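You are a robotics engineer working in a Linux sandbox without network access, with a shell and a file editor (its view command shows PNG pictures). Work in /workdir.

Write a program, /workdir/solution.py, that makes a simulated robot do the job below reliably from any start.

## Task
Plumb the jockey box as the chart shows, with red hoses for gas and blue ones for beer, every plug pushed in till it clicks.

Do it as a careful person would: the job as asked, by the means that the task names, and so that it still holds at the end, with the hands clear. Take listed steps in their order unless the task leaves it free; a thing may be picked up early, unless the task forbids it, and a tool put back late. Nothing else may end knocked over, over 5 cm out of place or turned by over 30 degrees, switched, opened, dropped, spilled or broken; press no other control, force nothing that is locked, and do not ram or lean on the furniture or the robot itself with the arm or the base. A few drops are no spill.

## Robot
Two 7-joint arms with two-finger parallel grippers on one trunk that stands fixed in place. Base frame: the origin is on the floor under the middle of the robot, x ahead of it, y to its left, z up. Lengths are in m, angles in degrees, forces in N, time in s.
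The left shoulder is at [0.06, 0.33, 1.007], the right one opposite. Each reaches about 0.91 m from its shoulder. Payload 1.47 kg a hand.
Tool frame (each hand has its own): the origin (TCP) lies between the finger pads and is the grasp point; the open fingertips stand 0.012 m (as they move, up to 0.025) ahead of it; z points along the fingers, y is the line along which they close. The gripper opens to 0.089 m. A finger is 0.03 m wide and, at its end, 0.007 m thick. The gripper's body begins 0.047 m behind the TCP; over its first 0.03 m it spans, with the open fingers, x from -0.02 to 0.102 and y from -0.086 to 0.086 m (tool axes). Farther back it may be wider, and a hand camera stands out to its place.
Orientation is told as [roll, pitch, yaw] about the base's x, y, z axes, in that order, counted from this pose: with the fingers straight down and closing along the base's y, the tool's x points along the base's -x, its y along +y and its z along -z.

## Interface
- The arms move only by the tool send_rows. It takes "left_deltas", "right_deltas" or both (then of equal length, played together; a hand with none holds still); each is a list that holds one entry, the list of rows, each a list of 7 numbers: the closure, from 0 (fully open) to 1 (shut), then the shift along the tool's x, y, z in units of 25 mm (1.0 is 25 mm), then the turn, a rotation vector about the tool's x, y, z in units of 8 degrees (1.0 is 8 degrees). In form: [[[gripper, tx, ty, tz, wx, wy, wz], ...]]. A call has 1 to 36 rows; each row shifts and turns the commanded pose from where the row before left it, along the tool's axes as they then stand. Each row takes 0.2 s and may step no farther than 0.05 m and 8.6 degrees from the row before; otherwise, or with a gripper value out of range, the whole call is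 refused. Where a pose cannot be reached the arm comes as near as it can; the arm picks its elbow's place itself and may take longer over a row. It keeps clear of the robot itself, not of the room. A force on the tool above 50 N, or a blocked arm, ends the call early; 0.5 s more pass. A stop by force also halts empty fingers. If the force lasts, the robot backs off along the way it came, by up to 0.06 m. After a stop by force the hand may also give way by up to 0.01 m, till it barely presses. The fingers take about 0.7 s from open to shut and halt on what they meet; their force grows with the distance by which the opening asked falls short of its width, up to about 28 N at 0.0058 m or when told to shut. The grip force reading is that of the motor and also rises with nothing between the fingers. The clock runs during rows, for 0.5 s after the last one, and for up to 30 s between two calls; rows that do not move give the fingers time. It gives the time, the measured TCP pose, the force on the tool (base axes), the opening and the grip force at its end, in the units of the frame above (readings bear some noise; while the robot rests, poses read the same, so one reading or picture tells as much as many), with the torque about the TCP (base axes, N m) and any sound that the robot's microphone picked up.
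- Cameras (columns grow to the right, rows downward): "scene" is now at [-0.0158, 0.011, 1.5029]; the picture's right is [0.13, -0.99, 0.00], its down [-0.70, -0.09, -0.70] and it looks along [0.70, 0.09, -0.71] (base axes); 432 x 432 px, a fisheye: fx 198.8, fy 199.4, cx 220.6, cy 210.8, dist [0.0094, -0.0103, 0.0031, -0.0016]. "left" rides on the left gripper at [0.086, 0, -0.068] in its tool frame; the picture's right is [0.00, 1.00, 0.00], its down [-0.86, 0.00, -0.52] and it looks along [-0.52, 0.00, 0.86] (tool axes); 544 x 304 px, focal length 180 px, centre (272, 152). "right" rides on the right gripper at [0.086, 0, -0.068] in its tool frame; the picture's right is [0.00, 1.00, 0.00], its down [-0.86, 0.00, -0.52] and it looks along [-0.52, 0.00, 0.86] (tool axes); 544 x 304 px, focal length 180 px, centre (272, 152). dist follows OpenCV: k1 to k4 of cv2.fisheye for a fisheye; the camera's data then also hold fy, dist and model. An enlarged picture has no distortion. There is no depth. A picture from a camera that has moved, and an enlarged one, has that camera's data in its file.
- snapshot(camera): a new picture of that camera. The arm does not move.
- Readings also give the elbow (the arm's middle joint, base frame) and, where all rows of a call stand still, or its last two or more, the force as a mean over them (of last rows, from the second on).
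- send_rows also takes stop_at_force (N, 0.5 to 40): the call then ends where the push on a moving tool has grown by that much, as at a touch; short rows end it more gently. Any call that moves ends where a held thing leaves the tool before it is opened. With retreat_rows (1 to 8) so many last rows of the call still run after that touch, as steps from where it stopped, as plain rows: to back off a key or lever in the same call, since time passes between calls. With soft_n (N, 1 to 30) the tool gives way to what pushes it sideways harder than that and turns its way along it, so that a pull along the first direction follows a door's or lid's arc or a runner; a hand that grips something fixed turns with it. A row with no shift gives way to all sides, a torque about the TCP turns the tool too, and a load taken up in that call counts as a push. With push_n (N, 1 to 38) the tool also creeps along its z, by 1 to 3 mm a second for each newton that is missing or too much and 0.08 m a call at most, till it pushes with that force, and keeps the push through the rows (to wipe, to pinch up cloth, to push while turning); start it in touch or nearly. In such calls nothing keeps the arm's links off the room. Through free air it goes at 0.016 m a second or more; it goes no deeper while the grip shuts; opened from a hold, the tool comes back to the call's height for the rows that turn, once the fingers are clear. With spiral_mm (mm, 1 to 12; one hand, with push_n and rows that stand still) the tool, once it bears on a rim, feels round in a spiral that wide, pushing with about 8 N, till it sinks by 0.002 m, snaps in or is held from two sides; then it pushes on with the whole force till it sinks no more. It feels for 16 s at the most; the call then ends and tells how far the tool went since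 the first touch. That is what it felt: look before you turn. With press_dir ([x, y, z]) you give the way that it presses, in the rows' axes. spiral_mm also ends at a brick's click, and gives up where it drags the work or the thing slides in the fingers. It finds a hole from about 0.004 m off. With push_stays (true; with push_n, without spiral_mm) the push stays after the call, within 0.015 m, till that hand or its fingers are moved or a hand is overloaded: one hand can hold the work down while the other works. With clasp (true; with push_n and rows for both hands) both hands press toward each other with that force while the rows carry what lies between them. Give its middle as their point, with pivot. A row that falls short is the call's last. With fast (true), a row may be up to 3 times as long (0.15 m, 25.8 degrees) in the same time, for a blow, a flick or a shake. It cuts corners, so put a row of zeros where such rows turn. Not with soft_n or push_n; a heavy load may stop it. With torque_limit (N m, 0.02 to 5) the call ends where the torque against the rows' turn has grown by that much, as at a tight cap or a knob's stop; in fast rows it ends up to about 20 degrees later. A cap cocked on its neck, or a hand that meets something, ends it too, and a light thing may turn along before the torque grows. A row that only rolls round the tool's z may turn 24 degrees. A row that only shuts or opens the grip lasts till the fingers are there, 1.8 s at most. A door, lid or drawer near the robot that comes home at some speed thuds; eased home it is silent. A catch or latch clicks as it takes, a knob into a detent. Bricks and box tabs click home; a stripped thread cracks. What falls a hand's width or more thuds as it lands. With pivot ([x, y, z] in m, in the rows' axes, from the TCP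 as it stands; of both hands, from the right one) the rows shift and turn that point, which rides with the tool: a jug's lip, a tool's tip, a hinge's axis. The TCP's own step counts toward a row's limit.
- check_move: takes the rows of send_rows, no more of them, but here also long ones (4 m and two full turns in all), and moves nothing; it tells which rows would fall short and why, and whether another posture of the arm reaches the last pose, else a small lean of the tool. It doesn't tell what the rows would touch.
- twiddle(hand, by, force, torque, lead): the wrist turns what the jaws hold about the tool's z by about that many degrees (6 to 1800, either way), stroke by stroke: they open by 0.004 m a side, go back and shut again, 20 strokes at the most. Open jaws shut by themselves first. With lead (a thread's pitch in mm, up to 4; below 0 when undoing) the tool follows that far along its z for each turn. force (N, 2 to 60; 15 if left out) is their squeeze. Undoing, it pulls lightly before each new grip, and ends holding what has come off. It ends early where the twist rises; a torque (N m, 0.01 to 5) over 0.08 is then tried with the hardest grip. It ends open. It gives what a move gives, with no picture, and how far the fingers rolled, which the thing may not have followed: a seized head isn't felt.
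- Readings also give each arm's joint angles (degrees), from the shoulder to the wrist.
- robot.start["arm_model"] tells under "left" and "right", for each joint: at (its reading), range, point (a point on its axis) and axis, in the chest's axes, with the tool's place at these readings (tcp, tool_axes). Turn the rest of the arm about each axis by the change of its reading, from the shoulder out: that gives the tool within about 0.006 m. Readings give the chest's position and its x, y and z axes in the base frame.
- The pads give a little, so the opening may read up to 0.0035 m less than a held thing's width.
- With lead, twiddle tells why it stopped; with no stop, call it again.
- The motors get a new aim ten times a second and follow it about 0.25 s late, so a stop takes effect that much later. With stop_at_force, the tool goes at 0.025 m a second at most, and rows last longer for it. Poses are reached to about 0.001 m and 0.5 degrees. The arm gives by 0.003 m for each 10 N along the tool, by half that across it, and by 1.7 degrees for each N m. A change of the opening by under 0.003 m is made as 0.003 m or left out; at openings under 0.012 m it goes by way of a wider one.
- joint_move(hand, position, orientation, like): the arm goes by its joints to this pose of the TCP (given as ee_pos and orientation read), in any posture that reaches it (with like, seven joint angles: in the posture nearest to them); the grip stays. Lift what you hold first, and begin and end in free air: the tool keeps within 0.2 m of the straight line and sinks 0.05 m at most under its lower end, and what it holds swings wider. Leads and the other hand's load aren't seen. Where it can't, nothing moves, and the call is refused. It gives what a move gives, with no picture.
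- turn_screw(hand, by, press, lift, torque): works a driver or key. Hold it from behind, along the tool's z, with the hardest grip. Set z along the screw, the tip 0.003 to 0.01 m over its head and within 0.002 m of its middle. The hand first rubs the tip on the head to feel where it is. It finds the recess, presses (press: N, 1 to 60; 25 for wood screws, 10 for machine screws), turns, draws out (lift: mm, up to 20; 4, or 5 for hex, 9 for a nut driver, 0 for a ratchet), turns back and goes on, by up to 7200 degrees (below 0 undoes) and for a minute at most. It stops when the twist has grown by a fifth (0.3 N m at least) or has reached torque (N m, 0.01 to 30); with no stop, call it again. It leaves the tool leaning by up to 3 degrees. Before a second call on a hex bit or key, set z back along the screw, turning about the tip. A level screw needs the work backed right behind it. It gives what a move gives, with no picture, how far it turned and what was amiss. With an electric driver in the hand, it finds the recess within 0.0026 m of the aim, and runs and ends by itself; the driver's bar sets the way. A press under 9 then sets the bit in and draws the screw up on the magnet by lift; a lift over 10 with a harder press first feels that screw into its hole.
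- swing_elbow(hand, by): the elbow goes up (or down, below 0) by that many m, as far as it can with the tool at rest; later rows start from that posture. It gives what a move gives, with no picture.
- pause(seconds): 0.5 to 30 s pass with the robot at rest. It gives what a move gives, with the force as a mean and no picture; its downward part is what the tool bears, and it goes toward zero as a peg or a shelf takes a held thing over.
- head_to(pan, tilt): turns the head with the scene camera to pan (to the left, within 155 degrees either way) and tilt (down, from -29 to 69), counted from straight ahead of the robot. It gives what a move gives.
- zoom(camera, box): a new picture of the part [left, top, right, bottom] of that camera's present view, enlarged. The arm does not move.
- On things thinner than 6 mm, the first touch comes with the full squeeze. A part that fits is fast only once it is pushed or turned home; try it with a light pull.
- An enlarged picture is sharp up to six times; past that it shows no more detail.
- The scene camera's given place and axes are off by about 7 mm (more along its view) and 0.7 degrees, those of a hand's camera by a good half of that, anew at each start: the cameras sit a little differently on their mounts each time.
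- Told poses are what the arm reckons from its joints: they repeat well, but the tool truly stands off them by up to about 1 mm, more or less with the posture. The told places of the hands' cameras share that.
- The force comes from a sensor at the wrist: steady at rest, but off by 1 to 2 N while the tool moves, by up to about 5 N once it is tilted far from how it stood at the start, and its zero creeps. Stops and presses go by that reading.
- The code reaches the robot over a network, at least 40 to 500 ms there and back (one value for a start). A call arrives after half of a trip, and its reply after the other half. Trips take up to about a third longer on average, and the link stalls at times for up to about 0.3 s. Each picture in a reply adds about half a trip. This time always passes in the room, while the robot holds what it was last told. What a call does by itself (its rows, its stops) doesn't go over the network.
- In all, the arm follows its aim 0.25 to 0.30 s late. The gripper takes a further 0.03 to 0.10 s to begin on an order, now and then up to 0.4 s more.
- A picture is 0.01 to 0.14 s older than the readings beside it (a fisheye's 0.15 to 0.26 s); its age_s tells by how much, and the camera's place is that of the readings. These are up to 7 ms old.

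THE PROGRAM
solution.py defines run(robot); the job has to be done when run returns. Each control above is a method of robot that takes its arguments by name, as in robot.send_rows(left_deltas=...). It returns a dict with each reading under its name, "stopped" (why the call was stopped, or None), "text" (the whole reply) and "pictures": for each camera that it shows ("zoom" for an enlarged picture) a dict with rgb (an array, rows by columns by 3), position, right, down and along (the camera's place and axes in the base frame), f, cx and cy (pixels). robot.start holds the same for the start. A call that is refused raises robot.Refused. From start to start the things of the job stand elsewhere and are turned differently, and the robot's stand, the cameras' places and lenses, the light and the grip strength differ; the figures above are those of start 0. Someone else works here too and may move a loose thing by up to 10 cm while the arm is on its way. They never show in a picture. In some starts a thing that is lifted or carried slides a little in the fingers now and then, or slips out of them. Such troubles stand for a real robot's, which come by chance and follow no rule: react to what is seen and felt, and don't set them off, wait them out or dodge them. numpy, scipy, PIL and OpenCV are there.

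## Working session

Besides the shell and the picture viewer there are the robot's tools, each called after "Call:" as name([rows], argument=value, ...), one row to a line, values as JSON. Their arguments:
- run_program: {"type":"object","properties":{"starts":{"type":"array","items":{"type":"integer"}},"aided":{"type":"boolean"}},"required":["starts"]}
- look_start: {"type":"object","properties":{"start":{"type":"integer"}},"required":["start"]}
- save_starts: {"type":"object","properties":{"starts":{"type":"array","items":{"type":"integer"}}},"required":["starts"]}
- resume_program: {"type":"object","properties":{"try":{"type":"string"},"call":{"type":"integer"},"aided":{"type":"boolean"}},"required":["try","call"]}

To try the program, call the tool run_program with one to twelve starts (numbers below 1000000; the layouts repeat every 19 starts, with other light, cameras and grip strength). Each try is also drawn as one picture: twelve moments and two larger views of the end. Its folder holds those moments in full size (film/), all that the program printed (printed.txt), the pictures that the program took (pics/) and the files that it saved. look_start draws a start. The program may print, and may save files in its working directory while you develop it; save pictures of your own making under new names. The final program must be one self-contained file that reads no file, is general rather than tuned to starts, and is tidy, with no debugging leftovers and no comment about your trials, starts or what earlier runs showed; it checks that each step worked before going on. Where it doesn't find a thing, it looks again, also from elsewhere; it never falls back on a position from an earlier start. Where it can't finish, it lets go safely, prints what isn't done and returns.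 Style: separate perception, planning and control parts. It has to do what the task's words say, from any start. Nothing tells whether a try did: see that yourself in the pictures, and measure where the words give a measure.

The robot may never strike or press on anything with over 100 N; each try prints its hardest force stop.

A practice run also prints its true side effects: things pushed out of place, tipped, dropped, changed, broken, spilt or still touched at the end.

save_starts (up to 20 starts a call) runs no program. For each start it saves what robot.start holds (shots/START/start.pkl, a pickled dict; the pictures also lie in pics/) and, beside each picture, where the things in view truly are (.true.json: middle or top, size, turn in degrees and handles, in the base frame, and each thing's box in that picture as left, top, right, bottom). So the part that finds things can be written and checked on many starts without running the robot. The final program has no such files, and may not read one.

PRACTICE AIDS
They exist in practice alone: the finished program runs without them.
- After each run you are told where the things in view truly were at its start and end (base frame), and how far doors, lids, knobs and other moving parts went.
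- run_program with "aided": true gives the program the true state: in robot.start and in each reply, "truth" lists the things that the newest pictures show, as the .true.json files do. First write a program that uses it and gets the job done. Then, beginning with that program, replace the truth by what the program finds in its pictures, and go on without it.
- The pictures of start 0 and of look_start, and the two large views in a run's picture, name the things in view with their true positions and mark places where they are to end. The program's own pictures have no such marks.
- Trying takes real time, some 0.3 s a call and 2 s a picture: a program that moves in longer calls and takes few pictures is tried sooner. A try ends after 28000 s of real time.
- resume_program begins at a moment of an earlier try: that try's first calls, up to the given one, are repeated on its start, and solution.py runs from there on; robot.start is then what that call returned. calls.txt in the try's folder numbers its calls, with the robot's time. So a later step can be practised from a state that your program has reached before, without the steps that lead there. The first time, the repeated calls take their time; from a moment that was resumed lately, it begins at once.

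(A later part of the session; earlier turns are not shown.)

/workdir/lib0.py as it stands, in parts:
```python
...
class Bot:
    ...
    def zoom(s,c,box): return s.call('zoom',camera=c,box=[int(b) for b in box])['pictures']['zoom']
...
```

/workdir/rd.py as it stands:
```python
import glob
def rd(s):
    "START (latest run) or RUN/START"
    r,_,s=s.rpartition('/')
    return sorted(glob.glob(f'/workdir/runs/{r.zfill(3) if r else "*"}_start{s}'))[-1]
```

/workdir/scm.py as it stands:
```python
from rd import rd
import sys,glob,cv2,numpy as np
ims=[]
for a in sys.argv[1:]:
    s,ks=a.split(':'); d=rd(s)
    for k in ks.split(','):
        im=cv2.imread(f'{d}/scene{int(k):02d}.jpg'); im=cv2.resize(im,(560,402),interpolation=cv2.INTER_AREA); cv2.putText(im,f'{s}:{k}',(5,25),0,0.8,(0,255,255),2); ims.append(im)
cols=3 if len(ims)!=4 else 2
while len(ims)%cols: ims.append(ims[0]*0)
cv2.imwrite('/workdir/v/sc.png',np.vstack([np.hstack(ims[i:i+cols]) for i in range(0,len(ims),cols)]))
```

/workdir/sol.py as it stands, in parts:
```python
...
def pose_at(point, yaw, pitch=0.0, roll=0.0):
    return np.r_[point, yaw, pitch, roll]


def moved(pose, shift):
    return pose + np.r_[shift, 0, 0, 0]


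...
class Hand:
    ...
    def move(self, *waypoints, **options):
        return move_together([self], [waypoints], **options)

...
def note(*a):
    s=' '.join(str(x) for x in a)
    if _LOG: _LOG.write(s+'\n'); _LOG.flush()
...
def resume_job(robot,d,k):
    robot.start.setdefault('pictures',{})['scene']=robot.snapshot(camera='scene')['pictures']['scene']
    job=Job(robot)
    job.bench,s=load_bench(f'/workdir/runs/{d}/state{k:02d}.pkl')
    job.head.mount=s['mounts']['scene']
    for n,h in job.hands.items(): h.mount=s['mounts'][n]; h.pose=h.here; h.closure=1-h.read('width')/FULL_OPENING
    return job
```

```bash
cd /workdir && cat src/4_model.py; cat src/3_bench.py
```

```text
# ======================================================================================
# Planning
# ======================================================================================
# A pose is (x, y, z, yaw, pitch, roll) of the point between a hand's fingertips. At pitch 0
# the fingers point down and the camera is behind them, seen along the yaw. A plug is held
# across the fingers with its tip pointing away from the camera. The hand leans back from
# the plug, most of all for the tall box, to keep the gripper's body off the panel, and it
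# rolls about the plug where something stands close beside it.

HOLD_POINT = np.array([0.0, 0.0, 0.0213])
LEANS = {"regulator": np.radians([16, 25]), "box": np.radians([24]), "keg": np.radians([16, 25])}
BLOCKED = 0.3
LOW = 0.05
# A finished hose from its panel on: (share of the way across to the keg, share of its bow, height).
ARCH = np.array([(0, 0.2, 0.055), (0.05, 0.6, 0.04), (0.25, 0.9, 0.04), (0.55, 1, 0.07),
                 (0.8, 0.82, 0.15), (0.93, 0.4, 0.24)])
FINGERS_DOWN = np.diag([-1.0, 1.0, -1.0])


def pose_at(point, yaw, pitch=0.0, roll=0.0):
    return np.r_[point, yaw, pitch, roll]


def moved(pose, shift):
    return pose + np.r_[shift, 0, 0, 0]


def axes_at(yaw, pitch, roll=0.0):
    return Rotation.from_euler("yxz", np.stack(np.broadcast_arrays(pitch, roll, yaw), -1)).as_matrix()


def tool_of(pose):
    """The TCP and the tool's axes for a pose, or for many."""
    axes = axes_at(*pose[..., 3:].T) @ FINGERS_DOWN
    return pose[..., :3] - axes @ HOLD_POINT, axes


def plug_axes(pose, socket):
    """The directions (along, left, up) of a plug that a hand at this pose holds before a socket."""
    return axes_at(pose[3], np.pi / 2 * socket.on_keg, pose[5])


def rising(pose):
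    """The way up out of a grasp, for each metre of height: straight, or along fingers that are rolled."""
    return UP + np.tan(pose[5]) * heading(pose[3] - np.pi / 2)


def through(start, waypoints, step=0.035, twist=0.125):
    """Poses (or pairs of them) in even steps from `start` through the waypoints."""
    poses = []
    for stop in waypoints:
        change = stop - start
        sizes = np.linalg.norm(change.reshape(-1, 2, 3), axis=-1) / [step, twist]
        count = max(1, int(np.ceil(sizes.max())))
        poses += [start + change * number / count for number in range(1, count + 1)]
        start = stop
    return np.array(poses)


def shoulder_of(hand):
    return np.array([0.06, 0.33 * SIDE[hand], 1.007])


def stretch(point, hand):
    """How far a point lies from this hand's shoulder, seen from above."""
    return np.linalg.norm(np.asarray(point)[..., :2] - shoulder_of(hand)[:2], axis=-1)


def extension(pose, hand):
    """How far the wrist is from the shoulder at this pose; the arm is straight at 0.65."""
    tcp, axes = tool_of(pose)
    x, y, z = (tcp - shoulder_of(hand)) @ axes
    return float(np.hypot(np.hypot(x, y) - 0.076, z - 0.247))


def park_pose(hand):
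    """Where a hand waits, out of the head camera's way."""
    return pose_at([0.20, 0.55 * SIDE[hand], 1.13], SIDE[hand] * np.pi / 4)


def fingertip_drop(pose, opening):
    """How far the lowest corner of a fingertip is below the point between the fingertips."""
    return 0.003 * np.cos(pose[4]) + 0.015 * abs(np.sin(pose[4])) + (opening / 2 + 0.007) * abs(np.sin(pose[5]))


@dataclass
class Grip:
    """How a plug sits in a hand: the lean, and its tip's place (along, left, up) from the fingers."""
    lean: float
    tip: np.ndarray

    @classmethod
    def at(cls, pose, height):
        """The grip on a lying plug when the hand is at this pose, so high over the table."""
        return cls(-pose[4], np.array([STEM_END - HOLD_DISTANCE, 0.0, BODY_RADIUS - height]))

    @property
    def middle(self):
        """The place of the middle of the plug's body."""
        return self.tip - [STEM_END - BODY_END / 2, 0, 0]

    def slipped(self, shift, tilt):
        """The grip after the plug has shifted and tilted about its middle."""
        return Grip(self.lean + tilt, (self.middle + shift) @ turn([0, tilt, 0]) + self.tip - self.middle)

    def pose_before(self, socket, like, gap):
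        """The pose with the plug's tip this far before a socket, turned about the plug `like` another."""
        pose = pose_at(socket.at(-gap), like[3], np.pi / 2 * socket.on_keg - self.lean, like[5])
        return moved(pose, -plug_axes(pose, socket) @ self.tip)


# ---- Room for the hand ---------------------------------------------------------------

def hand_shape(opening):
    """The hand as balls (x, y, z, radius) in the tool's frame."""
    return np.array([(x, side * y, z, radius) for side in (1, -1) for x, y, z, radius in [
        (0, opening / 2, 0.012, 0.014), (0, opening / 2 + 0.005, -0.012, 0.015),
        (0, 0.038 + 0.36 * opening, -0.044, 0.016),
        (0, 0.024, -0.078, 0.027), (0, 0.024, -0.11, 0.027), (0, 0.024, -0.14, 0.027),
        (-0.04, 0.01, -0.088, 0.017), (-0.04, 0.01, -0.125, 0.017),
        (0, 0.012, -0.18, 0.04), (0, 0, -0.23, 0.042), (0, 0, -0.28, 0.05),
        (0.088, 0, -0.072, 0.02), (0.05, 0, -0.11, 0.016)]])


def distance_to_fixtures(points, bench):
    """How far these points are from the kegs, the regulator, the box and the plugs in them."""
    def outside(*excess):
        return np.linalg.norm(np.maximum(excess, 0), axis=0) + np.minimum(np.max(excess, axis=0), 0)

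    height, distances = points[..., 2] - bench.table, []
    for fixture in bench.fixtures:
        offset = points - fixture.middle
        if fixture.kind == "keg":
            away = np.linalg.norm(offset[..., :2], axis=-1)
            distances += [outside(away - KEG_RADIUS, height - 0.115), outside(away - 0.06, offset[..., 2])]
        for front, rear, width, top in BLOCKS.get(fixture.kind, ()):
            distances.append(outside(np.abs(offset @ fixture.back - (front + rear) / 2) - (rear - front) / 2,
                                     np.abs(offset @ np.cross(fixture.back, UP)) - width / 2, height - top))
    for socket in bench.sockets:
        if socket.filled:
            distances += [np.linalg.norm(points - socket.at(-run), axis=-1) - 0.009 for run in (0.01, 0.025, 0.04)]
    return np.min(distances, axis=0)


def hand_balls(poses, opening):
    """The middles of the hand's balls at each of these poses, and their radii."""
    (tcps, axes), shape = tool_of(np.atleast_2d(poses)), hand_shape(opening)
    return tcps[:, None] + np.einsum("nij,bj->nbi", axes, shape[:, :3]), shape[:, 3]


def clearance(poses, bench, opening=0.02):
    """The least distance of the hand from the fixtures at each of these poses."""
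    middles, radii = hand_balls(poses, opening)
    return (distance_to_fixtures(middles, bench) - radii).min(1)


def way_is_clear(waypoints, bench, margin=0.004, loaded=False, opening=0.02):
    poses = np.vstack([waypoints[0], through(waypoints[0], waypoints[1:], step=0.012)])
    tips = poses[3:, :3] + 0.033 * axes_at(poses[3:, 3], poses[3:, 4] + LEANS["keg"][0])[..., 0]
    if loaded and distance_to_fixtures(tips, bench).min(initial=1) < 0.004:
        return False
    return clearance(poses, bench, opening).min() > margin


def keeps_off(waypoints, strands):
    """Whether the hand goes this way with no more than a brush against the finished hoses."""
    middles, radii = hand_balls(through(waypoints[0], waypoints[1:], step=0.008), 0.02)
    return np.all(cKDTree(strands).query(middles)[0] > 0.6 * radii + 0.002)


def room_along(points, yaws, runs, things):
    """How near, seen from above, these things come to spots so far ahead of each of the points."""
    tree = cKDTree(things[:, :2])
    return np.min([tree.query((points + run * heading(yaws))[..., :2])[0] for run in runs], axis=0)


def low_ones(strands, bench):
    """The parts of the finished hoses that lie too low to be pushed aside by the hand."""
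    return strands[strands[:, 2] < bench.table + LOW]


def overhang(points, yaws, strands, bench):
    """How much the finished hoses, which arch over the table, are in the way of a hand at these points.

    From BLOCKED on, one could get between the fingers; less is for those that the hand would push aside.
    """
    high_ones = strands[strands[:, 2] > bench.table + LOW]
    return (20 * np.maximum(0.045 - room_along(points, yaws, (0.01, -0.02), strands), 0)
            + 3 * np.maximum(0.05 - room_along(points, yaws, (-0.06, -0.09, -0.12), high_ones), 0))


def hindrance(points, yaws, strands, bench):
    """How much the finished hoses hang over plugs at these points, lie on them or cut them off from the robot."""
    way_out = room_along(points, np.full(np.shape(yaws), np.pi), np.arange(0.03, 0.25, 0.04), strands)
    return (np.minimum(overhang(points, yaws, strands, bench) + BLOCKED * ramp(way_out, 0.065, 0.035), 2 * BLOCKED)
            + 0.5 * np.minimum(overhang(points, yaws, low_ones(strands, bench), bench), 2 * BLOCKED))


def expected_course(panel, bench):
    """About how the hose from this socket to its keg will arch; the nearer the keg, the further it bows out."""
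    keg, back = bench.keg_socket(panel).at(FERRULE_END), panel.fixture.back
    left = np.cross(UP, back)
    span = (keg - panel.point) @ left
    shares, bows, heights = ARCH.T[..., None]
    spots = (panel.point + shares * span * left - bows * (0.27 - 0.25 * abs(span)) * back) * [1, 1, 0]
    return resampled(np.vstack([spots + (bench.table + heights) * UP, keg]), 0.004)


def finger_rooms(point, yaw, clutter):
    """How far to the left and to the right of a grasp the nearest thing lies that a finger could land on."""
    along, across = ((clutter - point) @ heading(yaw + angle) for angle in (0, np.pi / 2))
    beside = across[np.abs(along) < 0.018]
    return np.array([np.min(side * beside, where=side * beside > -0.002, initial=0.05) for side in (1, -1)])

@dataclass
class Bench:
    """The table and what stands on it. `misses` are the poses at which a step has come to nothing, and `snags`
    counts how often a hose has held a hand back."""
    table: float
    fixtures: list
    colour: np.ndarray = None
    outline: np.ndarray = None
    sockets: list = field(default_factory=list)
    misses: list = field(default_factory=list)
    snags: int = 0

    @property
    def kegs(self):
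        return [fixture for fixture in self.fixtures if fixture.kind == "keg"]

    def inside(self, points):
        """How far these points lie within the table's edge."""
        normals = unit(np.roll(self.outline, -1, 0) - self.outline)[:, ::-1] * [-1, 1]
        normals *= np.sign(np.sum((self.outline.mean(0) - self.outline) * normals, 1))[:, None]
        return np.min(np.sum((np.asarray(points)[..., None, :2] - self.outline) * normals, -1), -1)

    def lean_of(self, keg):
        """The angle by which a keg is tipped, going by how high its top is."""
        return max(keg.middle[2] - self.table - KINDS["keg"][2], 0) / KEG_RADIUS

    def missed(self, pose):
        """How often a step at about this pose has come to nothing."""
        offsets = (miss - pose for miss in self.misses)
        return sum(np.linalg.norm(off[:3]) < 0.012 and abs(off[3]) < 0.4 and abs(off[5]) < 0.25 for off in offsets)

    def keg_socket(self, socket):
        """The socket that the chart joins to this one of the regulator or the box."""
        return next(other for other in self.sockets
                    if other.on_keg and (other.colour, other.drink) == (socket.colour, socket.drink))


def table_view(views, table):
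    return top_view(views, table + BODY_RADIUS, (0.05, 1.0), (-0.85, 0.85), 0.001)


def follow_fixtures(top, bench):
    """Set the fixtures to where their free sockets show now, if they have been moved."""
    rings = find_rings(top)
    for fixture in bench.fixtures:
        free = [socket.index for socket in bench.sockets if socket.fixture is fixture and not socket.filled]
        others = [socket.point for socket in bench.sockets if socket.fixture is not fixture or socket.filled]
        strays = [ring for ring in rings if np.linalg.norm(top.project(others) - ring.pixel, axis=1).min() > 20]
        pixels = match_rings(top, strays, fixture, free, 0.13) if free else None
        if pixels is not None:
            shifts = top.at_height(pixels, fixture.middle[2]) - fixture.points[free]
            note("   follow", fixture.kind, (shifts[:, :2] * 1000).round(1).tolist()) if np.abs(shifts).max() > 0.002 else 0  #DEV
            if np.linalg.norm(shifts, axis=1).max() > 0.005:
                fixture.points = fixture.points + shifts


def check_sockets(top, bench):
    """A socket that shows open has no plug in it, whatever was heard."""
    rings = find_rings(top)
    for socket in bench.sockets:
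        socket.filled &= match_rings(top, rings, socket.fixture, [socket.index], 0.008) is None


def close_up(view, point, step, half=0.06):
    """A top view of what lies round a point at its height, from a hand's camera."""
    return top_view([view], point[2], (point[0] - half, point[0] + half), (point[1] - half, point[1] + half), step)


def plug_near(view, point, yaw, colour, bench):
    """The plug that lies about here, in a picture from close by; None if there is none."""
    plugs = find_plugs(close_up(view, point, 0.0005), point[2] - BODY_RADIUS, colour, bench.colour)
    return next((plug for plug in plugs if plug.score > 0.65 and plug.axis @ heading(yaw) > 0.9
                 and np.linalg.norm(plug.at(HOLD_DISTANCE) - point) < 0.015), None)


def hose_near(view, point, yaw, colour):
    """The point and the bearing of the hose that runs about here, in a picture from close by."""
    top = close_up(view, point, 0.001)
    level = colour_map(top.rgb, colour)
    if level.max() <= 0.5:
        return None
    pixels, angles = centre_lines(top.rgb, level)
    points, turns = top.at_height(pixels, point[2]), wrap(2 * (-angles - np.pi / 2 - yaw)) / 2
    misfits = np.linalg.norm(points - point, axis=1) / 0.015 + np.abs(turns) / 0.8
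    if not len(points) or misfits.min() > 1.3:
        return None
    best = misfits.argmin()
    near = (np.linalg.norm(points - points[best], axis=1) < 0.007) & (np.abs(turns - turns[best]) < 0.3)
    return points[near].mean(0), yaw + turns[near].mean()
```

```bash
cd /workdir && sed -n 1,60p runs/041_start278/log.txt; grep -n "" runs/041_start278/calls.txt | sed -n 64,125p | cut -c1-170; python scm.py 278:1,2,3
```

```text
   t14.9 l [0.6577, 0.3659, 1.0684] [-0.1, 13.3, -170.1] F[0.2, 0.2, 0.5] T[-0.02, 0.03, 0.02] w0.0888 q[23, 14, -31, 86, 6, 69, 3]  
   t19.4 l [0.6556, 0.3662, 1.0651] [0.0, 18.1, 100.1] F[0.3, 0.0, -0.2] T[0.0, 0.03, -0.02] w0.0888 q[2, 27, -20, 65, 27, 92, -96]  
   t22.9 l [0.6574, 0.3661, 1.065] [0.8, 75.2, 95.5] F[0.4, -0.1, -0.2] T[-0.04, 0.02, -0.06] w0.0888 q[-26, 41, -6, 67, 71, 109, -115]  
   t26.1 l [0.6565, 0.3662, 1.0669] [-1.2, 74.8, 134.0] F[0.2, 0.0, 0.0] T[-0.03, 0.02, -0.01] w0.0888 q[-17, 5, -7, 118, 88, 65, -120]  
   t30.9 l [0.5098, 0.05, 0.9521] [-0.1, -11.1, 42.0] F[0.3, 0.3, -0.2] T[-0.02, 0.03, 0.01] w0.0888 q[23, 10, 15, 106, -15, 64, -94]  
   t33.4 l [0.4589, 0.1945, 0.8926] [-0.1, -11.9, -3.4] F[0.2, -0.2, -0.4] T[0.03, 0.02, 0.01] w0.0888 q[17, -13, 4, 144, -4, 38, -160]  
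   t59.5 l [0.2004, 0.5483, 1.1332] [0.2, -0.1, 45.0] F[0.0, 0.2, -0.2] T[-0.02, 0.02, 0.0] w0.0888 q[-3, -48, -27, 118, -21, 106, -163] {'stop_at_force': 8} 
   t66.2 r [0.6555, -0.2866, 1.0666] [-0.2, 12.8, 169.9] F[0.1, -0.3, 0.0] T[0.04, 0.03, 0.02] w0.0888 q[24, 13, -22, 85, 2, 70, 13]  
   t70.0 r [0.6558, -0.2879, 1.0668] [0.4, 18.3, -99.8] F[0.0, 0.2, 0.7] T[-0.06, 0.01, 0.01] w0.0888 q[6, 23, -14, 70, 24, 86, -88]  
   t73.0 r [0.6561, -0.2867, 1.0655] [-1.5, 74.9, -96.6] F[0.2, -0.4, 0.2] T[-0.03, 0.02, 0.04] w0.0888 q[-19, 32, -4, 81, 71, 100, -116]  
   t75.3 r [0.6545, -0.2871, 1.0663] [0.2, 75.0, -134.7] F[0.3, 0.0, 0.4] T[-0.04, 0.06, 0.03] w0.0888 q[-11, 0, -2, 123, 95, 56, -121]  
   t81.3 r [0.5413, 0.099, 0.9589] [0.2, -11.5, -47.9] F[0.4, -0.1, 0.5] T[0.03, 0.06, 0.0] w0.0888 q[35, 39, 19, 63, -24, 83, -78]  
   t83.9 r [0.4761, -0.0411, 0.9011] [-0.2, -11.5, -2.5] F[0.0, -0.2, 0.4] T[0.02, 0.02, 0.01] w0.0888 q[12, 4, 26, 123, -13, 45, -131]  
   t115.1 r [0.198, -0.5485, 1.1297] [-0.3, 0.3, -45.2] F[0.0, -0.1, 0.4] T[0.01, -0.01, 0.0] w0.0888 q[-2, -49, -28, 118, -22, 106, -162] {'stop_at_force': 8} 
table 0.7399 [('l', 'keg', True), ('l', 'keg', True), ('l', 'keg', True), ('l', 'reg', True), ('l', 'reg', True), ('r', 'keg', True), ('r', 'keg', True), ('r', 'keg', True), ('r', 'box', True), ('r', 'box', True)]
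{'scene': [-3.9, 6.5, -4.1, -0.7, -0.6, -0.1], 'left': [-4.0, -4.3, -2.3, -0.1, -0.1, -0.5], 'right': [2.7, 2.2, -7.5, -0.4, 0.1, 0.2]}
   regulator ('stout', 'cider') [[645.6, 230.2, 790.9], [642.1, 166.3, 791.1]] 64.0
   box ('stout', 'cider') [[662.9, -0.3, 799.5], [659.2, -70.2, 799.6]] 70.0
   keg ('stout', 'stout') [[659.1, 406.3, 908.5], [663.1, 354.4, 908.0]] 52.1
   keg ('cider', 'cider') [[661.9, -247.2, 906.2], [660.5, -299.1, 906.3]] 52.0
SURVEY 1 call 67 {} ['r P(0.46,-0.34,-83,0.99)-P(0.38,0.36,98,0.99) 0.646 u1o0', 'r P(0.59,-0.15,-97,0.99)-P(0.66,0.54,75,0.97) 0.643 u0o0', 'b P(0.39,-0.31,-84,1.00)-P(0.43,0.40,96,1.00) 0.645 u0o1', 'b P(0.50,-0.25,-91,1.00)-P(0.50,0.46,91,0.99) 0.645 u0o0']
   stock 2.06 2.06 0
PLAN R r(0.59,-0.14,-97,r17 TIP HI) o27 -> (0.48,-0.53,-100)
   t123.7 r [0.2001, -0.5498, 1.1304] [-0.1, 0.0, -44.8] F[0.2, 0.0, 0.5] T[0.01, 0.03, -0.01] w0.0267 q[28, -63, -33, 116, -34, 118, -142]  
   t127.8 r [0.5769, -0.1407, 1.0614] [-0.1, -8.7, -96.8] F[-0.2, -0.4, 1.1] T[0.08, -0.03, -0.01] w0.0267 q[34, 21, -14, 72, -3, 93, -62]  
   t139.1 r [0.5725, -0.1328, 0.7978] [17.2, 0.1, -96.9] F[0.2, -0.1, 0.4] T[0.02, 0.04, 0.0] w0.0267 q[38, 19, -15, 125, -10, 22, -50] {'stop_at_force': 8} 
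   sight01 [1.1 1.5 0. ] 0.3
   t141.1 r [0.5816, -0.1331, 0.7723] [17.3, 0.1, -96.4] F[-0.1, -0.1, 0.6] T[0.02, 0.02, 0.0] w0.0267 q[36, 24, -14, 124, -9, 18, -51] {'stop_at_force': 8} 
   t143.2 r [0.5873, -0.1338, 0.7528] [17.3, 0.1, -96.4] F[-0.4, -0.1, 0.3] T[0.0, -0.04, 0.0] w0.0267 q[35, 27, -14, 123, -9, 16, -51] {'stop_at_force': 4} 
   t144.2 r [0.5872, -0.1339, 0.7519] [17.3, 0.1, -96.4] F[-0.1, -0.3, 0.5] T[0.05, 0.0, 0.01] w0.0267 q[35, 27, -14, 123, -9, 16, -51]  
   t145.1 r [0.5881, -0.1338, 0.751] [17.3, 0.1, -96.4] F[-0.1, -0.3, 0.4] T[0.05, 0.0, 0.02] w0.0267 q[35, 28, -13, 122, -9, 16, -51]  
   t145.9 r [0.588, -0.1339, 0.7498] [17.3, 0.1, -96.4] F[0.1, 0.2, 0.5] T[-0.03, 0.03, -0.01] w0.0267 q[35, 28, -13, 122, -9, 16, -51]  
   t146.8 r [0.5881, -0.135, 0.7491] [17.3, 0.1, -96.4] F[-0.2, 0.2, 0.5] T[-0.03, -0.01, -0.01] w0.0267 q[35, 28, -13, 122, -9, 16, -52]  
   t147.7 r [0.5882, -0.134, 0.7484] [17.3, 0.1, -96.4] F[-0.2, -0.2, 1.7] T[-0.03, 0.06, -0.01] w0.0267 q[35, 28, -13, 122, -9, 16, -51]  
   touch -0.6 [0.  0.1]
   t148.6 r [0.5881, -0.134, 0.7484] [17.2, 0.1, -96.4] F[-0.1, 0.0, 1.1] T[-0.01, 0.0, 0.0] w0.0267 q[35, 28, -13, 122, -9, 16, -51]  
   t149.7 r [0.5881, -0.134, 0.7488] [17.3, 0.1, -96.4] F[0.2, -0.2, 0.6] T[0.04, -0.01, 0.01] w0.0197 q[35, 28, -13, 122, -9, 16, -51]  
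   t150.6 r [0.5881, -0.1341, 0.7479] [17.3, 0.1, -96.4] F[0.2, -0.2, 0.5] T[0.03, -0.02, 0.0] w0.0197 q[35, 28, -13, 122, -9, 15, -51]  
   t151.5 r [0.588, -0.134, 0.7475] [17.3, 0.1, -96.4] F[0.0, -0.1, 1.7] T[0.01, 0.03, 0.0] w0.0197 q[35, 28, -13, 122, -9, 15, -51]  
   t152.4 r [0.588, -0.134, 0.7474] [17.3, 0.1, -96.4] F[-0.4, -0.2, 2.6] T[-0.01, 0.0, 0.01] w0.0197 q[35, 28, -13, 122, -9, 15, -51]  
   touch -0.5 [-0.5  0.1]
   t153.3 r [0.588, -0.1339, 0.7474] [17.2, 0.0, -96.4] F[-0.2, -0.2, 2.8] T[-0.01, 0.04, 0.0] w0.0197 q[35, 28, -13, 122, -9, 15, -51]  
   t154.4 r [0.5879, -0.1341, 0.7475] [17.2, 0.0, -96.4] F[0.2, -0.5, 0.7] T[0.04, 0.01, 0.01] w0.0175 q[35, 28, -13, 122, -9, 15, -51]  
   t156.9 r [0.5641, -0.1274, 0.7881] [-0.1, -0.2, -96.4] F[0.2, 0.2, 0.1] T[-0.03, 0.04, -0.02] w0.0175 q[26, 26, -4, 110, 2, 44, -63] {'stop_at_force': 6} 
   scene01 call 89
   t158.3 l [0.1998, 0.5504, 1.1307] [0.1, 0.0, 45.0] F[0.1, -0.1, -0.4] T[0.02, 0.01, 0.0] w0.0799 q[28, -63, -33, 116, -34, 118, -142]  
   t161.6 l [0.6086, 0.3767, 1.0612] [-0.3, -8.4, 94.6] F[0.2, 0.1, 0.0] T[0.01, 0.02, 0.01] w0.0799 q[36, 20, -47, 79, 6, 86, -95]  
   t169.7 l [0.6665, 0.3804, 0.8969] [2.3, 34.3, 95.6] F[0.3, 0.1, -0.1] T[-0.02, 0.03, -0.03] w0.0799 q[3, 41, -32, 76, 52, 88, -122] {'stop_at_force': 8} 
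   t171.5 l [0.6688, 0.3805, 0.8981] [2.3, 34.1, 96.0] F[6.5, 0.2, 0.1] T[-0.01, 0.15, 0.07] w0.0581 q[3, 41, -32, 75, 52, 88, -121]  
   t174.4 l [0.6934, 0.3841, 0.9043] [14.4, 33.2, 102.0] F[-7.0, 0.4, -2.2] T[0.18, -0.23, -0.07] w0.0581 q[-9, 62, -27, 36, 52, 107, -104] {'stop_at_force': 35} 
   scene02 call 95
   t189.2 r [0.5346, -0.1762, 0.9788] [0.0, 0.5, -99.5] F[0.5, 0.4, -0.1] T[-0.08, 0.07, 0.0] w0.0175 q[22, 4, -5, 106, 1, 69, -63] {'stop_at_force': 10} ["stopped in row 11 (right hand): the force on the tool changed by as much as was asked; the commanded pose now lies on the row's line, as far along as the tool got"]
   t203.2 r [0.5633, -0.1293, 0.7892] [-0.1, -0.4, -96.7] F[-0.8, -0.1, 0.6] T[-0.02, -0.07, 0.01] w0.0175 q[22, 25, 0, 110, 0, 44, -61] {'stop_at_force': 10} 
   t205.6 l [0.674, 0.377, 0.9075] [5.7, 33.7, 97.8] F[2.8, -1.9, -0.9] T[0.17, 0.2, -0.01] w0.0581 q[1, 44, -30, 69, 50, 92, -116] {'stop_at_force': 10} ["stopped in row 8 (left hand): the force on the tool changed by as much as was asked; the commanded pose now lies on the row's line, as far along as the tool got"]
   t206.7 l [0.6731, 0.379, 0.9071] [5.2, 34.2, 97.5] F[0.2, -0.1, -0.2] T[-0.01, 0.02, -0.02] w0.0797 q[1, 44, -30, 69, 50, 91, -117]  
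   t210.6 l [0.6749, 0.4238, 0.9733] [5.2, 34.2, 97.5] F[0.3, 0.1, -0.3] T[-0.04, 0.02, -0.03] w0.0797 q[-9, 47, -28, 51, 50, 104, -112] {'stop_at_force': 8} 
   t233.5 l [0.1996, 0.5492, 1.1319] [0.2, 0.0, 45.1] F[0.3, 0.0, -0.3] T[0.01, 0.04, 0.0] w0.0797 q[26, -62, -33, 116, -33, 118, -143] {'stop_at_force': 8} 
TROUBLE the right hand was stopped on its way
   scene03 call 104
   t237.0 r [0.5819, -0.1358, 0.7631] [17.3, -0.1, -96.9] F[0.2, -0.2, 0.1] T[-0.01, 0.09, 0.0] w0.0175 q[32, 25, -10, 124, -15, 18, -46] {'stop_at_force': 10} 
64:64 119.6 s zoom
65:65 119.9 s zoom
66:66 120.2 s zoom
67:67 122.2 s check_move
68:68 122.4 s check_move
69:69 123.7 s send_rows
70:70 127.8 s send_rows
71:71 139.1 s send_rows
72:72 139.3 s zoom
73:73 141.1 s send_rows
74:74 143.2 s send_rows
75:75 144.2 s send_rows
76:76 145.1 s send_rows
77:77 145.9 s send_rows
78:78 146.8 s send_rows
79:79 147.7 s send_rows
80:80 148.6 s send_rows
81:81 149.7 s send_rows
82:82 150.6 s send_rows
83:83 151.5 s send_rows
84:84 152.4 s send_rows
85:85 153.3 s send_rows
86:86 154.4 s send_rows
87:87 156.9 s send_rows
88:88 157.1 s zoom
89:89 158.3 s send_rows
90:90 161.6 s send_rows
91:91 169.7 s send_rows
92:92 171.5 s send_rows
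93:93 174.4 s send_rows
94:94 174.6 s zoom
95:95 189.2 s send_rows
96:96 203.2 s send_rows
97:97 205.6 s send_rows
98:98 206.7 s send_rows
99:99 210.6 s send_rows
100:100 210.8 s check_move
101:101 233.5 s send_rows
102:102 234.4 s joint_move
103:103 234.6 s zoom
104:104 237.0 s send_rows
105:105 238.7 s send_rows
106:106 239.8 s send_rows
107:107 243.7 s send_rows
108:108 243.9 s check_move
109:109 276.4 s send_rows
110:110 277.4 s joint_move
111:111 277.6 s zoom
112:112 277.9 s zoom
113:113 278.2 s zoom
114:114 278.5 s zoom
115:115 278.8 s zoom
116:116 279.1 s zoom
117:117 279.4 s zoom
118:118 279.6 s zoom
119:119 279.9 s zoom
120:120 280.2 s zoom
121:121 282.1 s check_move
122:122 282.3 s check_move
123:123 282.5 s check_move
124:124 282.7 s check_move
125:125 282.9 s check_move
```

View /workdir/v/sc.png

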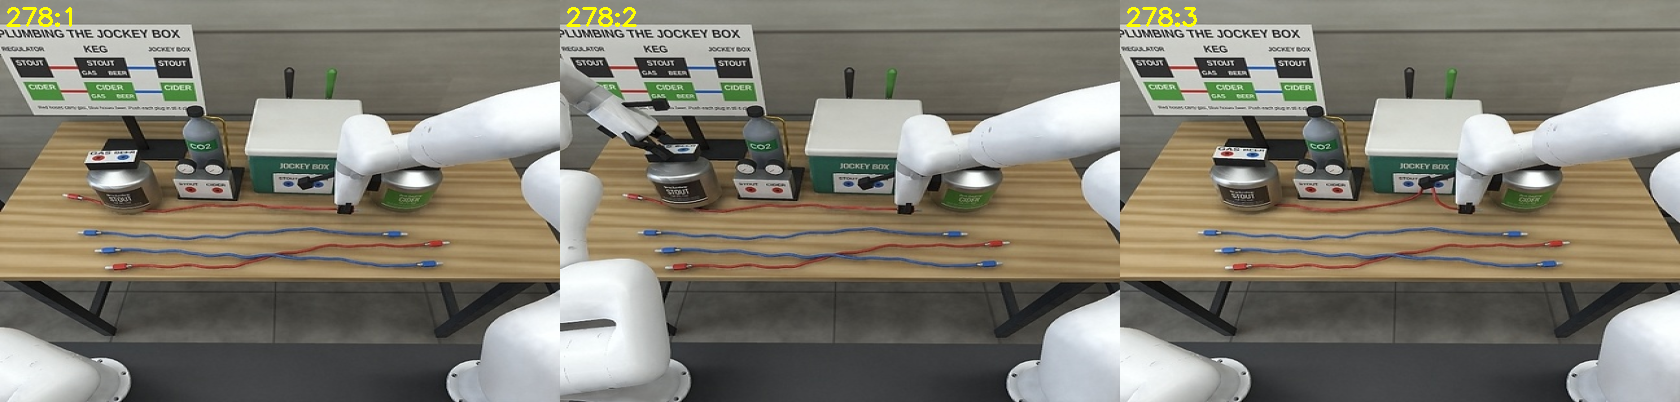

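```bash
cd /workdir && cat devtail.py mk.py; ls *.py | tr '\n' ' '; sed -n 25,95p src/0_head.py
```

```text
# ---------------- dev only
import pickle as _pk, time as _t
_LOG=open('log.txt','w') if __name__!='sol' else None
def note(*a):
    s=' '.join(str(x) for x in a)
    if _LOG: _LOG.write(s+'\n'); _LOG.flush()
def trace(h,options):
    r=h.link.reply
    extra=[l for l in r['text'].split('\n') if not l.startswith(('left_','right_','chest','head pan','time_s')) and 'joints allow' not in l and l.strip()]
    n=h.name
    note(f"   t{r['time_s']} {n[0]} {h.point.round(4).tolist()} {r[n+'_orientation']} F{r[n+'_ft_force']} T{r[n+'_torque']} w{r[n+'_width']} q{np.round(r[n+'_joint angles']).astype(int).tolist()}",options or '',extra or '')
def keep(name,obj):
    if _LOG: _pk.dump(obj,open(name+'.pkl','wb'))
def plain(v): return dict(rgb=v.rgb,position=v.position,axes=v.axes,f=v.f,centre=v.centre)
def note_bench(job,sightings,mounts):
    b=job.bench
    note('table',round(b.table,4),[(s[0][0],s[2].kind[:3],s[3] is not None) for s in sightings if s[0]!='scene'])
    note({c:(np.r_[o[:3]*1000,np.degrees(o[3:])]).round(1).tolist() for c,o in mounts.items()})
    for f in b.fixtures: note('  ',f.kind,f.drinks,(f.points*1000).round(1).tolist(),round(np.linalg.norm(f.points[0]-f.points[1])*1000,1))
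_N=[0]
def note_survey(job,top,sv):
    _N[0]+=1
    def nm(e): return 'none' if e is None else (f'P({e.face[0]:.2f},{e.face[1]:.2f},{np.degrees(bearing(e.axis)):.0f},{e.score:.2f})' if isinstance(e,Plug) else f'S({e.fixture.kind[:3]},{e.drink})')
    note(f'SURVEY {_N[0]} call {getattr(job.head.robot,"_n","")}',{},[f'{h.colour[0]} {nm(h.ends[0])}-{nm(h.ends[1])} {arc_lengths(h.path)[-1]:.3f} u{sum(c.lower is h for c in sv.crossings)}o{sum(c.upper is h for c in sv.crossings)}' for h in sv.hoses])
    if not _LOG: return
    a=top.rgb[:,:,::-1].copy()
    cv2.imwrite(f'top{_N[0]:02d}.png',a)
    for h,c in zip(sv.hoses,[(0,255,255),(255,0,255),(0,255,0),(255,255,255)]):
        cv2.polylines(a,[np.round(top.project(h.path)).astype(np.int32)],False,c,2)
    for p in sv.strands: cv2.circle(a,tuple(np.round(top.project([p[0],p[1],job.bench.table])).astype(int)),2,(0,0,0) if p[2]-job.bench.table<0.045 else (0,140,255),-1)
    for p in sv.plugs:
        u=np.round(top.project([p.at(-0.03),p.at(0.03)])).astype(int); cv2.arrowedLine(a,tuple(u[0]),tuple(u[1]),(0,0,0),2)
    cv2.imwrite(f'sv{_N[0]:02d}.jpg',a)
    b=job.bench
    keep(f'state{_N[0]:02d}',dict(top=dict(plain(top),rgb=None),table=b.table,colour=b.colour,outline=b.outline,fixtures=[(f.kind,f.points,f.drinks) for f in b.fixtures],filled=[s.filled for s in b.sockets],mounts={'scene':job.head.mount,**{n:h.mount for n,h in job.hands.items()}}))
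def plan_text(plan):
    out=[]
    for e in plan:
        g=e.grasp; d=np.degrees
        out.append(f"{g.hand[0].upper()} {g.colour[0]}{'' if g.plug else f' hose{g.behind:.2f}'}({g.pose[0]:.2f},{g.pose[1]:.2f},{d(g.pose[3]):.0f}"+(f",r{d(g.pose[5]):.0f}" if g.pose[5] else '')+(' flip' if g.flip else '')+(' TIP' if e.tipping else '')+(' HI' if not e.socket and len(e.carry)>2 else '')+f") o{g.opening*1000:.0f} -> "
          +(f"{e.socket.fixture.kind[:3]}-{e.socket.drink}@{d(e.carry[-1][3 if e.socket.on_keg else 5]):.0f}" if e.socket else f"({e.carry[-1][0]:.2f},{e.carry[-1][1]:.2f},{d(e.carry[-1][3]):.0f})"))
    return ' & '.join(out)
def note_plan(plan):
    note('PLAN',plan_text(plan))
_H=[0]
def note_held(hand,what,grip,v=None):
    _H[0]+=1
    v=v or hand.view([hand.point],0.03)
    keep(f'held{_H[0]:02d}',dict(view=plain(v),tool=hand.tool,lean=grip.lean,tip=grip.tip.copy(),what=what,width=hand.read('width'),hand=hand.name))
    note(f'   held{_H[0]:02d}',what,(grip.tip*1000).round(1),'call',getattr(hand.robot,'_n',''))
def load_bench(path):
    s=_pk.load(open(path,'rb'))
    b=Bench(s['table'],[Fixture(k,p,d) for k,p,d in s['fixtures']],s['colour'],s['outline'])
    b.sockets=[Socket(f,i) for f in b.fixtures for i in (0,1)]
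    for k,f in zip(b.sockets,s['filled']): k.filled=f
    return b,s
_S=[0,0]
def note_sight(view,grasp,found):
    _S[0]+=1
    if found: note(f'   sight{_S[0]:02d}',((found[0]-grasp.pose[:3])*1000).round(1),np.degrees(found[1]-grasp.pose[3]).round(1))
    else: note(f'   sight{_S[0]:02d} none')
    keep(f'sight{_S[0]:02d}',dict(view=plain(view),pose=grasp.pose,colour=grasp.colour,plug=grasp.plug is not None))
def note_scene(job):
    _S[1]+=1
    a=job.head.robot.zoom(camera='scene',box=[110,105,330,265])['pictures']['zoom']['rgb']
    cv2.imwrite(f'scene{_S[1]:02d}.jpg',a[:,:,::-1]); note(f'   scene{_S[1]:02d} call',getattr(job.head.robot,'_n',''))
def resume_job(robot,d,k):
    robot.start.setdefault('pictures',{})['scene']=robot.snapshot(camera='scene')['pictures']['scene']
    job=Job(robot)
    job.bench,s=load_bench(f'/workdir/runs/{d}/state{k:02d}.pkl')
    job.head.mount=s['mounts']['scene']
    for n,h in job.hands.items(): h.mount=s['mounts'][n]; h.pose=h.here; h.closure=1-h.read('width')/FULL_OPENING
    return job
import glob,sys,re
# mk.py [final|dev|<extra file>]: join the parts
mode=sys.argv[1] if len(sys.argv)>1 else 'dev'
src=''.join(open(f).read() for f in sorted(glob.glob('/workdir/src/*.py')))
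open('/workdir/sol.py','w').write(src+open('/workdir/devtail.py').read())
if mode=='final':
    src=''.join(l for l in src.splitlines(True) if '#DEV' not in l)
    open('/workdir/solution.py','w').write(src.rstrip()+'\n')
elif mode!='lib':
    extra=open('/workdir/devtail.py').read()
    if mode!='dev': extra+=open(mode).read()
    open('/workdir/solution.py','w').write(src+extra)
armdev.py br.py common.py dev.py devtail.py ds.py e.py e1.py e2.py e3.py e4.py e5.py e6.py e7.py e8.py e9.py ed.py exp.py exp1.py lib0.py mk.py mont.py pv.py rd.py scm.py seg.py sg.py sm.py sol.py sol_fz.py sol_old.py solution.py st.py svm.py t1.py t10.py t11.py t12.py t13.py t14.py t15.py t16.py t17.py t18.py t19.py t2.py t20.py t21.py t22.py t23.py t24.py t25.py t26.py t3.py t30.py t31.py t32.py t33.py t34.py t35.py t36.py t37.py t38.py t39.py t4.py t40.py t41.py t42.py t43.py t5.py t6.py t7.py t8.py t9.py unused.py viz.py x1.py x2.py x3.py x4.py NOTHING = np.zeros((0, 3))

# A plug along its axis, counted from the front face of its body.
STEM_END, BODY_END, FERRULE_END = 0.016, -0.030, -0.039
BODY_RADIUS, FERRULE_RADIUS = 0.0085, 0.0055
HOLD_DISTANCE = -0.019
HOSE_RADIUS, HOSE_LENGTH = 0.004, 0.650
LINE_POINTS = 76

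# For each kind of fixture: the colours of its two sockets, their spacing and their height.
KINDS = {
    "regulator": (("red", "red"), 0.064, 0.052),
    "box": (("blue", "blue"), 0.070, 0.060),
    "keg": (("red", "blue"), 0.052, 0.166),
}
# Their shapes as blocks: front and rear (counted from the sockets), width and height.
BLOCKS = {"regulator": [(0.0, 0.16, 0.15, 0.135), (0.018, 0.16, 0.15, 0.27)], "box": [(0.0, 0.35, 0.26, 0.27)]}
RING_RADIUS = 0.013
KEG_RADIUS = 0.073
# The block on a keg's top: how deep it is, and how far its middle lies behind the sockets.
KEG_BLOCK_DEPTH, KEG_BLOCK_OFFSET = 0.057, 0.0065


class Trouble(Exception):
    """A step did not work out; the robot is free to try again."""


def unit(v):
    v = np.asarray(v, float)
    return v / (np.linalg.norm(v, axis=-1, keepdims=True) + 1e-12)


def heading(angle):
    """The level unit vector at this angle from straight ahead, or one for each of many."""
    return np.stack([np.cos(angle), np.sin(angle), np.zeros_like(angle)], -1)


def bearing(v):
    return float(np.arctan2(v[1], v[0]))


def wrap(angle):
    return (angle + np.pi) % (2 * np.pi) - np.pi


def turn(rotvec):
    return Rotation.from_rotvec(rotvec).as_matrix()


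def rotvec_of(matrix):
    return Rotation.from_matrix(matrix).as_rotvec()


def arc_lengths(points):
    return np.r_[0.0, np.cumsum(np.linalg.norm(np.diff(points, axis=0), axis=1))]


def points_along(line, runs):
    """The points that lie so far along a line."""
    return np.stack([np.interp(runs, arc_lengths(line), column) for column in np.transpose(line)], -1)


def resampled(line, step):
    """Points along a line, evenly spaced by at most `step`."""
    length = arc_lengths(line)[-1]
    return points_along(line, np.linspace(0, length, int(length / step) + 2))


def ramp(x, low, high):
    return np.clip((x - low) / (high - low), 0.0, 1.0)
```

```bash
cd /workdir && cat > x5.py <<'EOF'

def shot(job,name):
    r=job.head.robot.zoom(camera='scene',box=[125,155,185,205])
    cv2.imwrite(name+'.jpg',r['pictures']['zoom']['rgb'][:,:,::-1])
    for t in r.get('truth',[]): note('   truth',name,str(t)[:330])
def run(robot):
    job=resume_job(robot,'041_start278',1)
    R,L=job.hands['right'],job.hands['left']; R.closure=L.closure=1.0
    shot(job,'a0')
    p0=R.here; p1=pose_at([0.5346,-0.1762,0.9788],p0[3]); 
    for k,s in enumerate((0.5,0.75,0.9,1.0)):
        R.move(p0+s*(p1-p0),stop_at_force=10); note('L',L.force); shot(job,f'a{k+1}')
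    for k in range(4):
        R.move(moved(R.here,[0,-0.006,0]),stop_at_force=6); note('L',L.force); shot(job,f'b{k+1}')
    R.move(pose_at([0.53,-0.21,0.80],p0[3]),stop_at_force=10); shot(job,'c0')
    for k in range(6):
        R.move(moved(R.here,[-0.008,-0.03,0]),stop_at_force=6); note('L',L.force); shot(job,f'c{k+1}')
EOF
python mk.py x5.py
```

```text
(no output)
```

Call:
resume_program(try="041_start278", call=94, aided=true)

```text
start 278: the program ran to its end; ended at 214 s after 32 calls; force stops 0; side effects: jockey stout is still touched; jockey red hose b is still touched; picture: runs/042_start278/film.png
truly, at the start (base frame, m): blue hose middle [0.417, 0.048, 0.746]; blue hose plug middle [0.437, 0.394, 0.748], turned -124.0 degrees; blue hose plug middle [0.392, -0.298, 0.748], turned -172.0 degrees; red hose middle [0.423, 0.016, 0.744]; red hose plug middle [0.38, 0.357, 0.748], turned -163.0 degrees; red hose plug middle [0.464, -0.325, 0.748], turned -167.0 degrees; blue hose middle [0.502, 0.105, 0.744]; blue hose plug middle [0.503, 0.451, 0.748], turned 178.0 degrees; blue hose plug middle [0.5, -0.24, 0.748], turned 175.0 degrees; red hose middle [0.617, 0.197, 0.744]; red hose plug middle [0.658, 0.534, 0.748], turned 93.0 degrees; red hose plug middle [0.589, -0.144, 0.748], turned 173.0 degrees
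truly, at the end (base frame, m): blue hose middle [0.417, 0.048, 0.746]; blue hose plug middle [0.437, 0.394, 0.748], turned -124.0 degrees; blue hose plug middle [0.392, -0.298, 0.748], turned -172.0 degrees; red hose middle [0.423, 0.016, 0.744]; red hose plug middle [0.38, 0.357, 0.748], turned -163.0 degrees; red hose plug middle [0.464, -0.325, 0.748], turned -167.0 degrees; blue hose middle [0.502, 0.105, 0.744]; blue hose plug middle [0.503, 0.451, 0.748], turned 178.0 degrees; blue hose plug middle [0.5, -0.24, 0.748], turned 175.0 degrees; red hose middle [0.547, -0.064, 0.756]; red hose plug middle [0.615, 0.275, 0.748], turned 148.0 degrees; red hose plug middle [0.483, -0.4, 0.802], turned -7.0 degrees; small stout keg middle [0.673, 0.384, 0.835], turned -86.0 degrees; plumbing chart middle [0.911, 0.405, 0.943], turned -91.0 degrees; small cider keg middle [0.662, -0.274, 0.823], turned -91.0 degrees; twin gas regulator middle [0.726, 0.195, 0.873], turned -93.0 degrees
```

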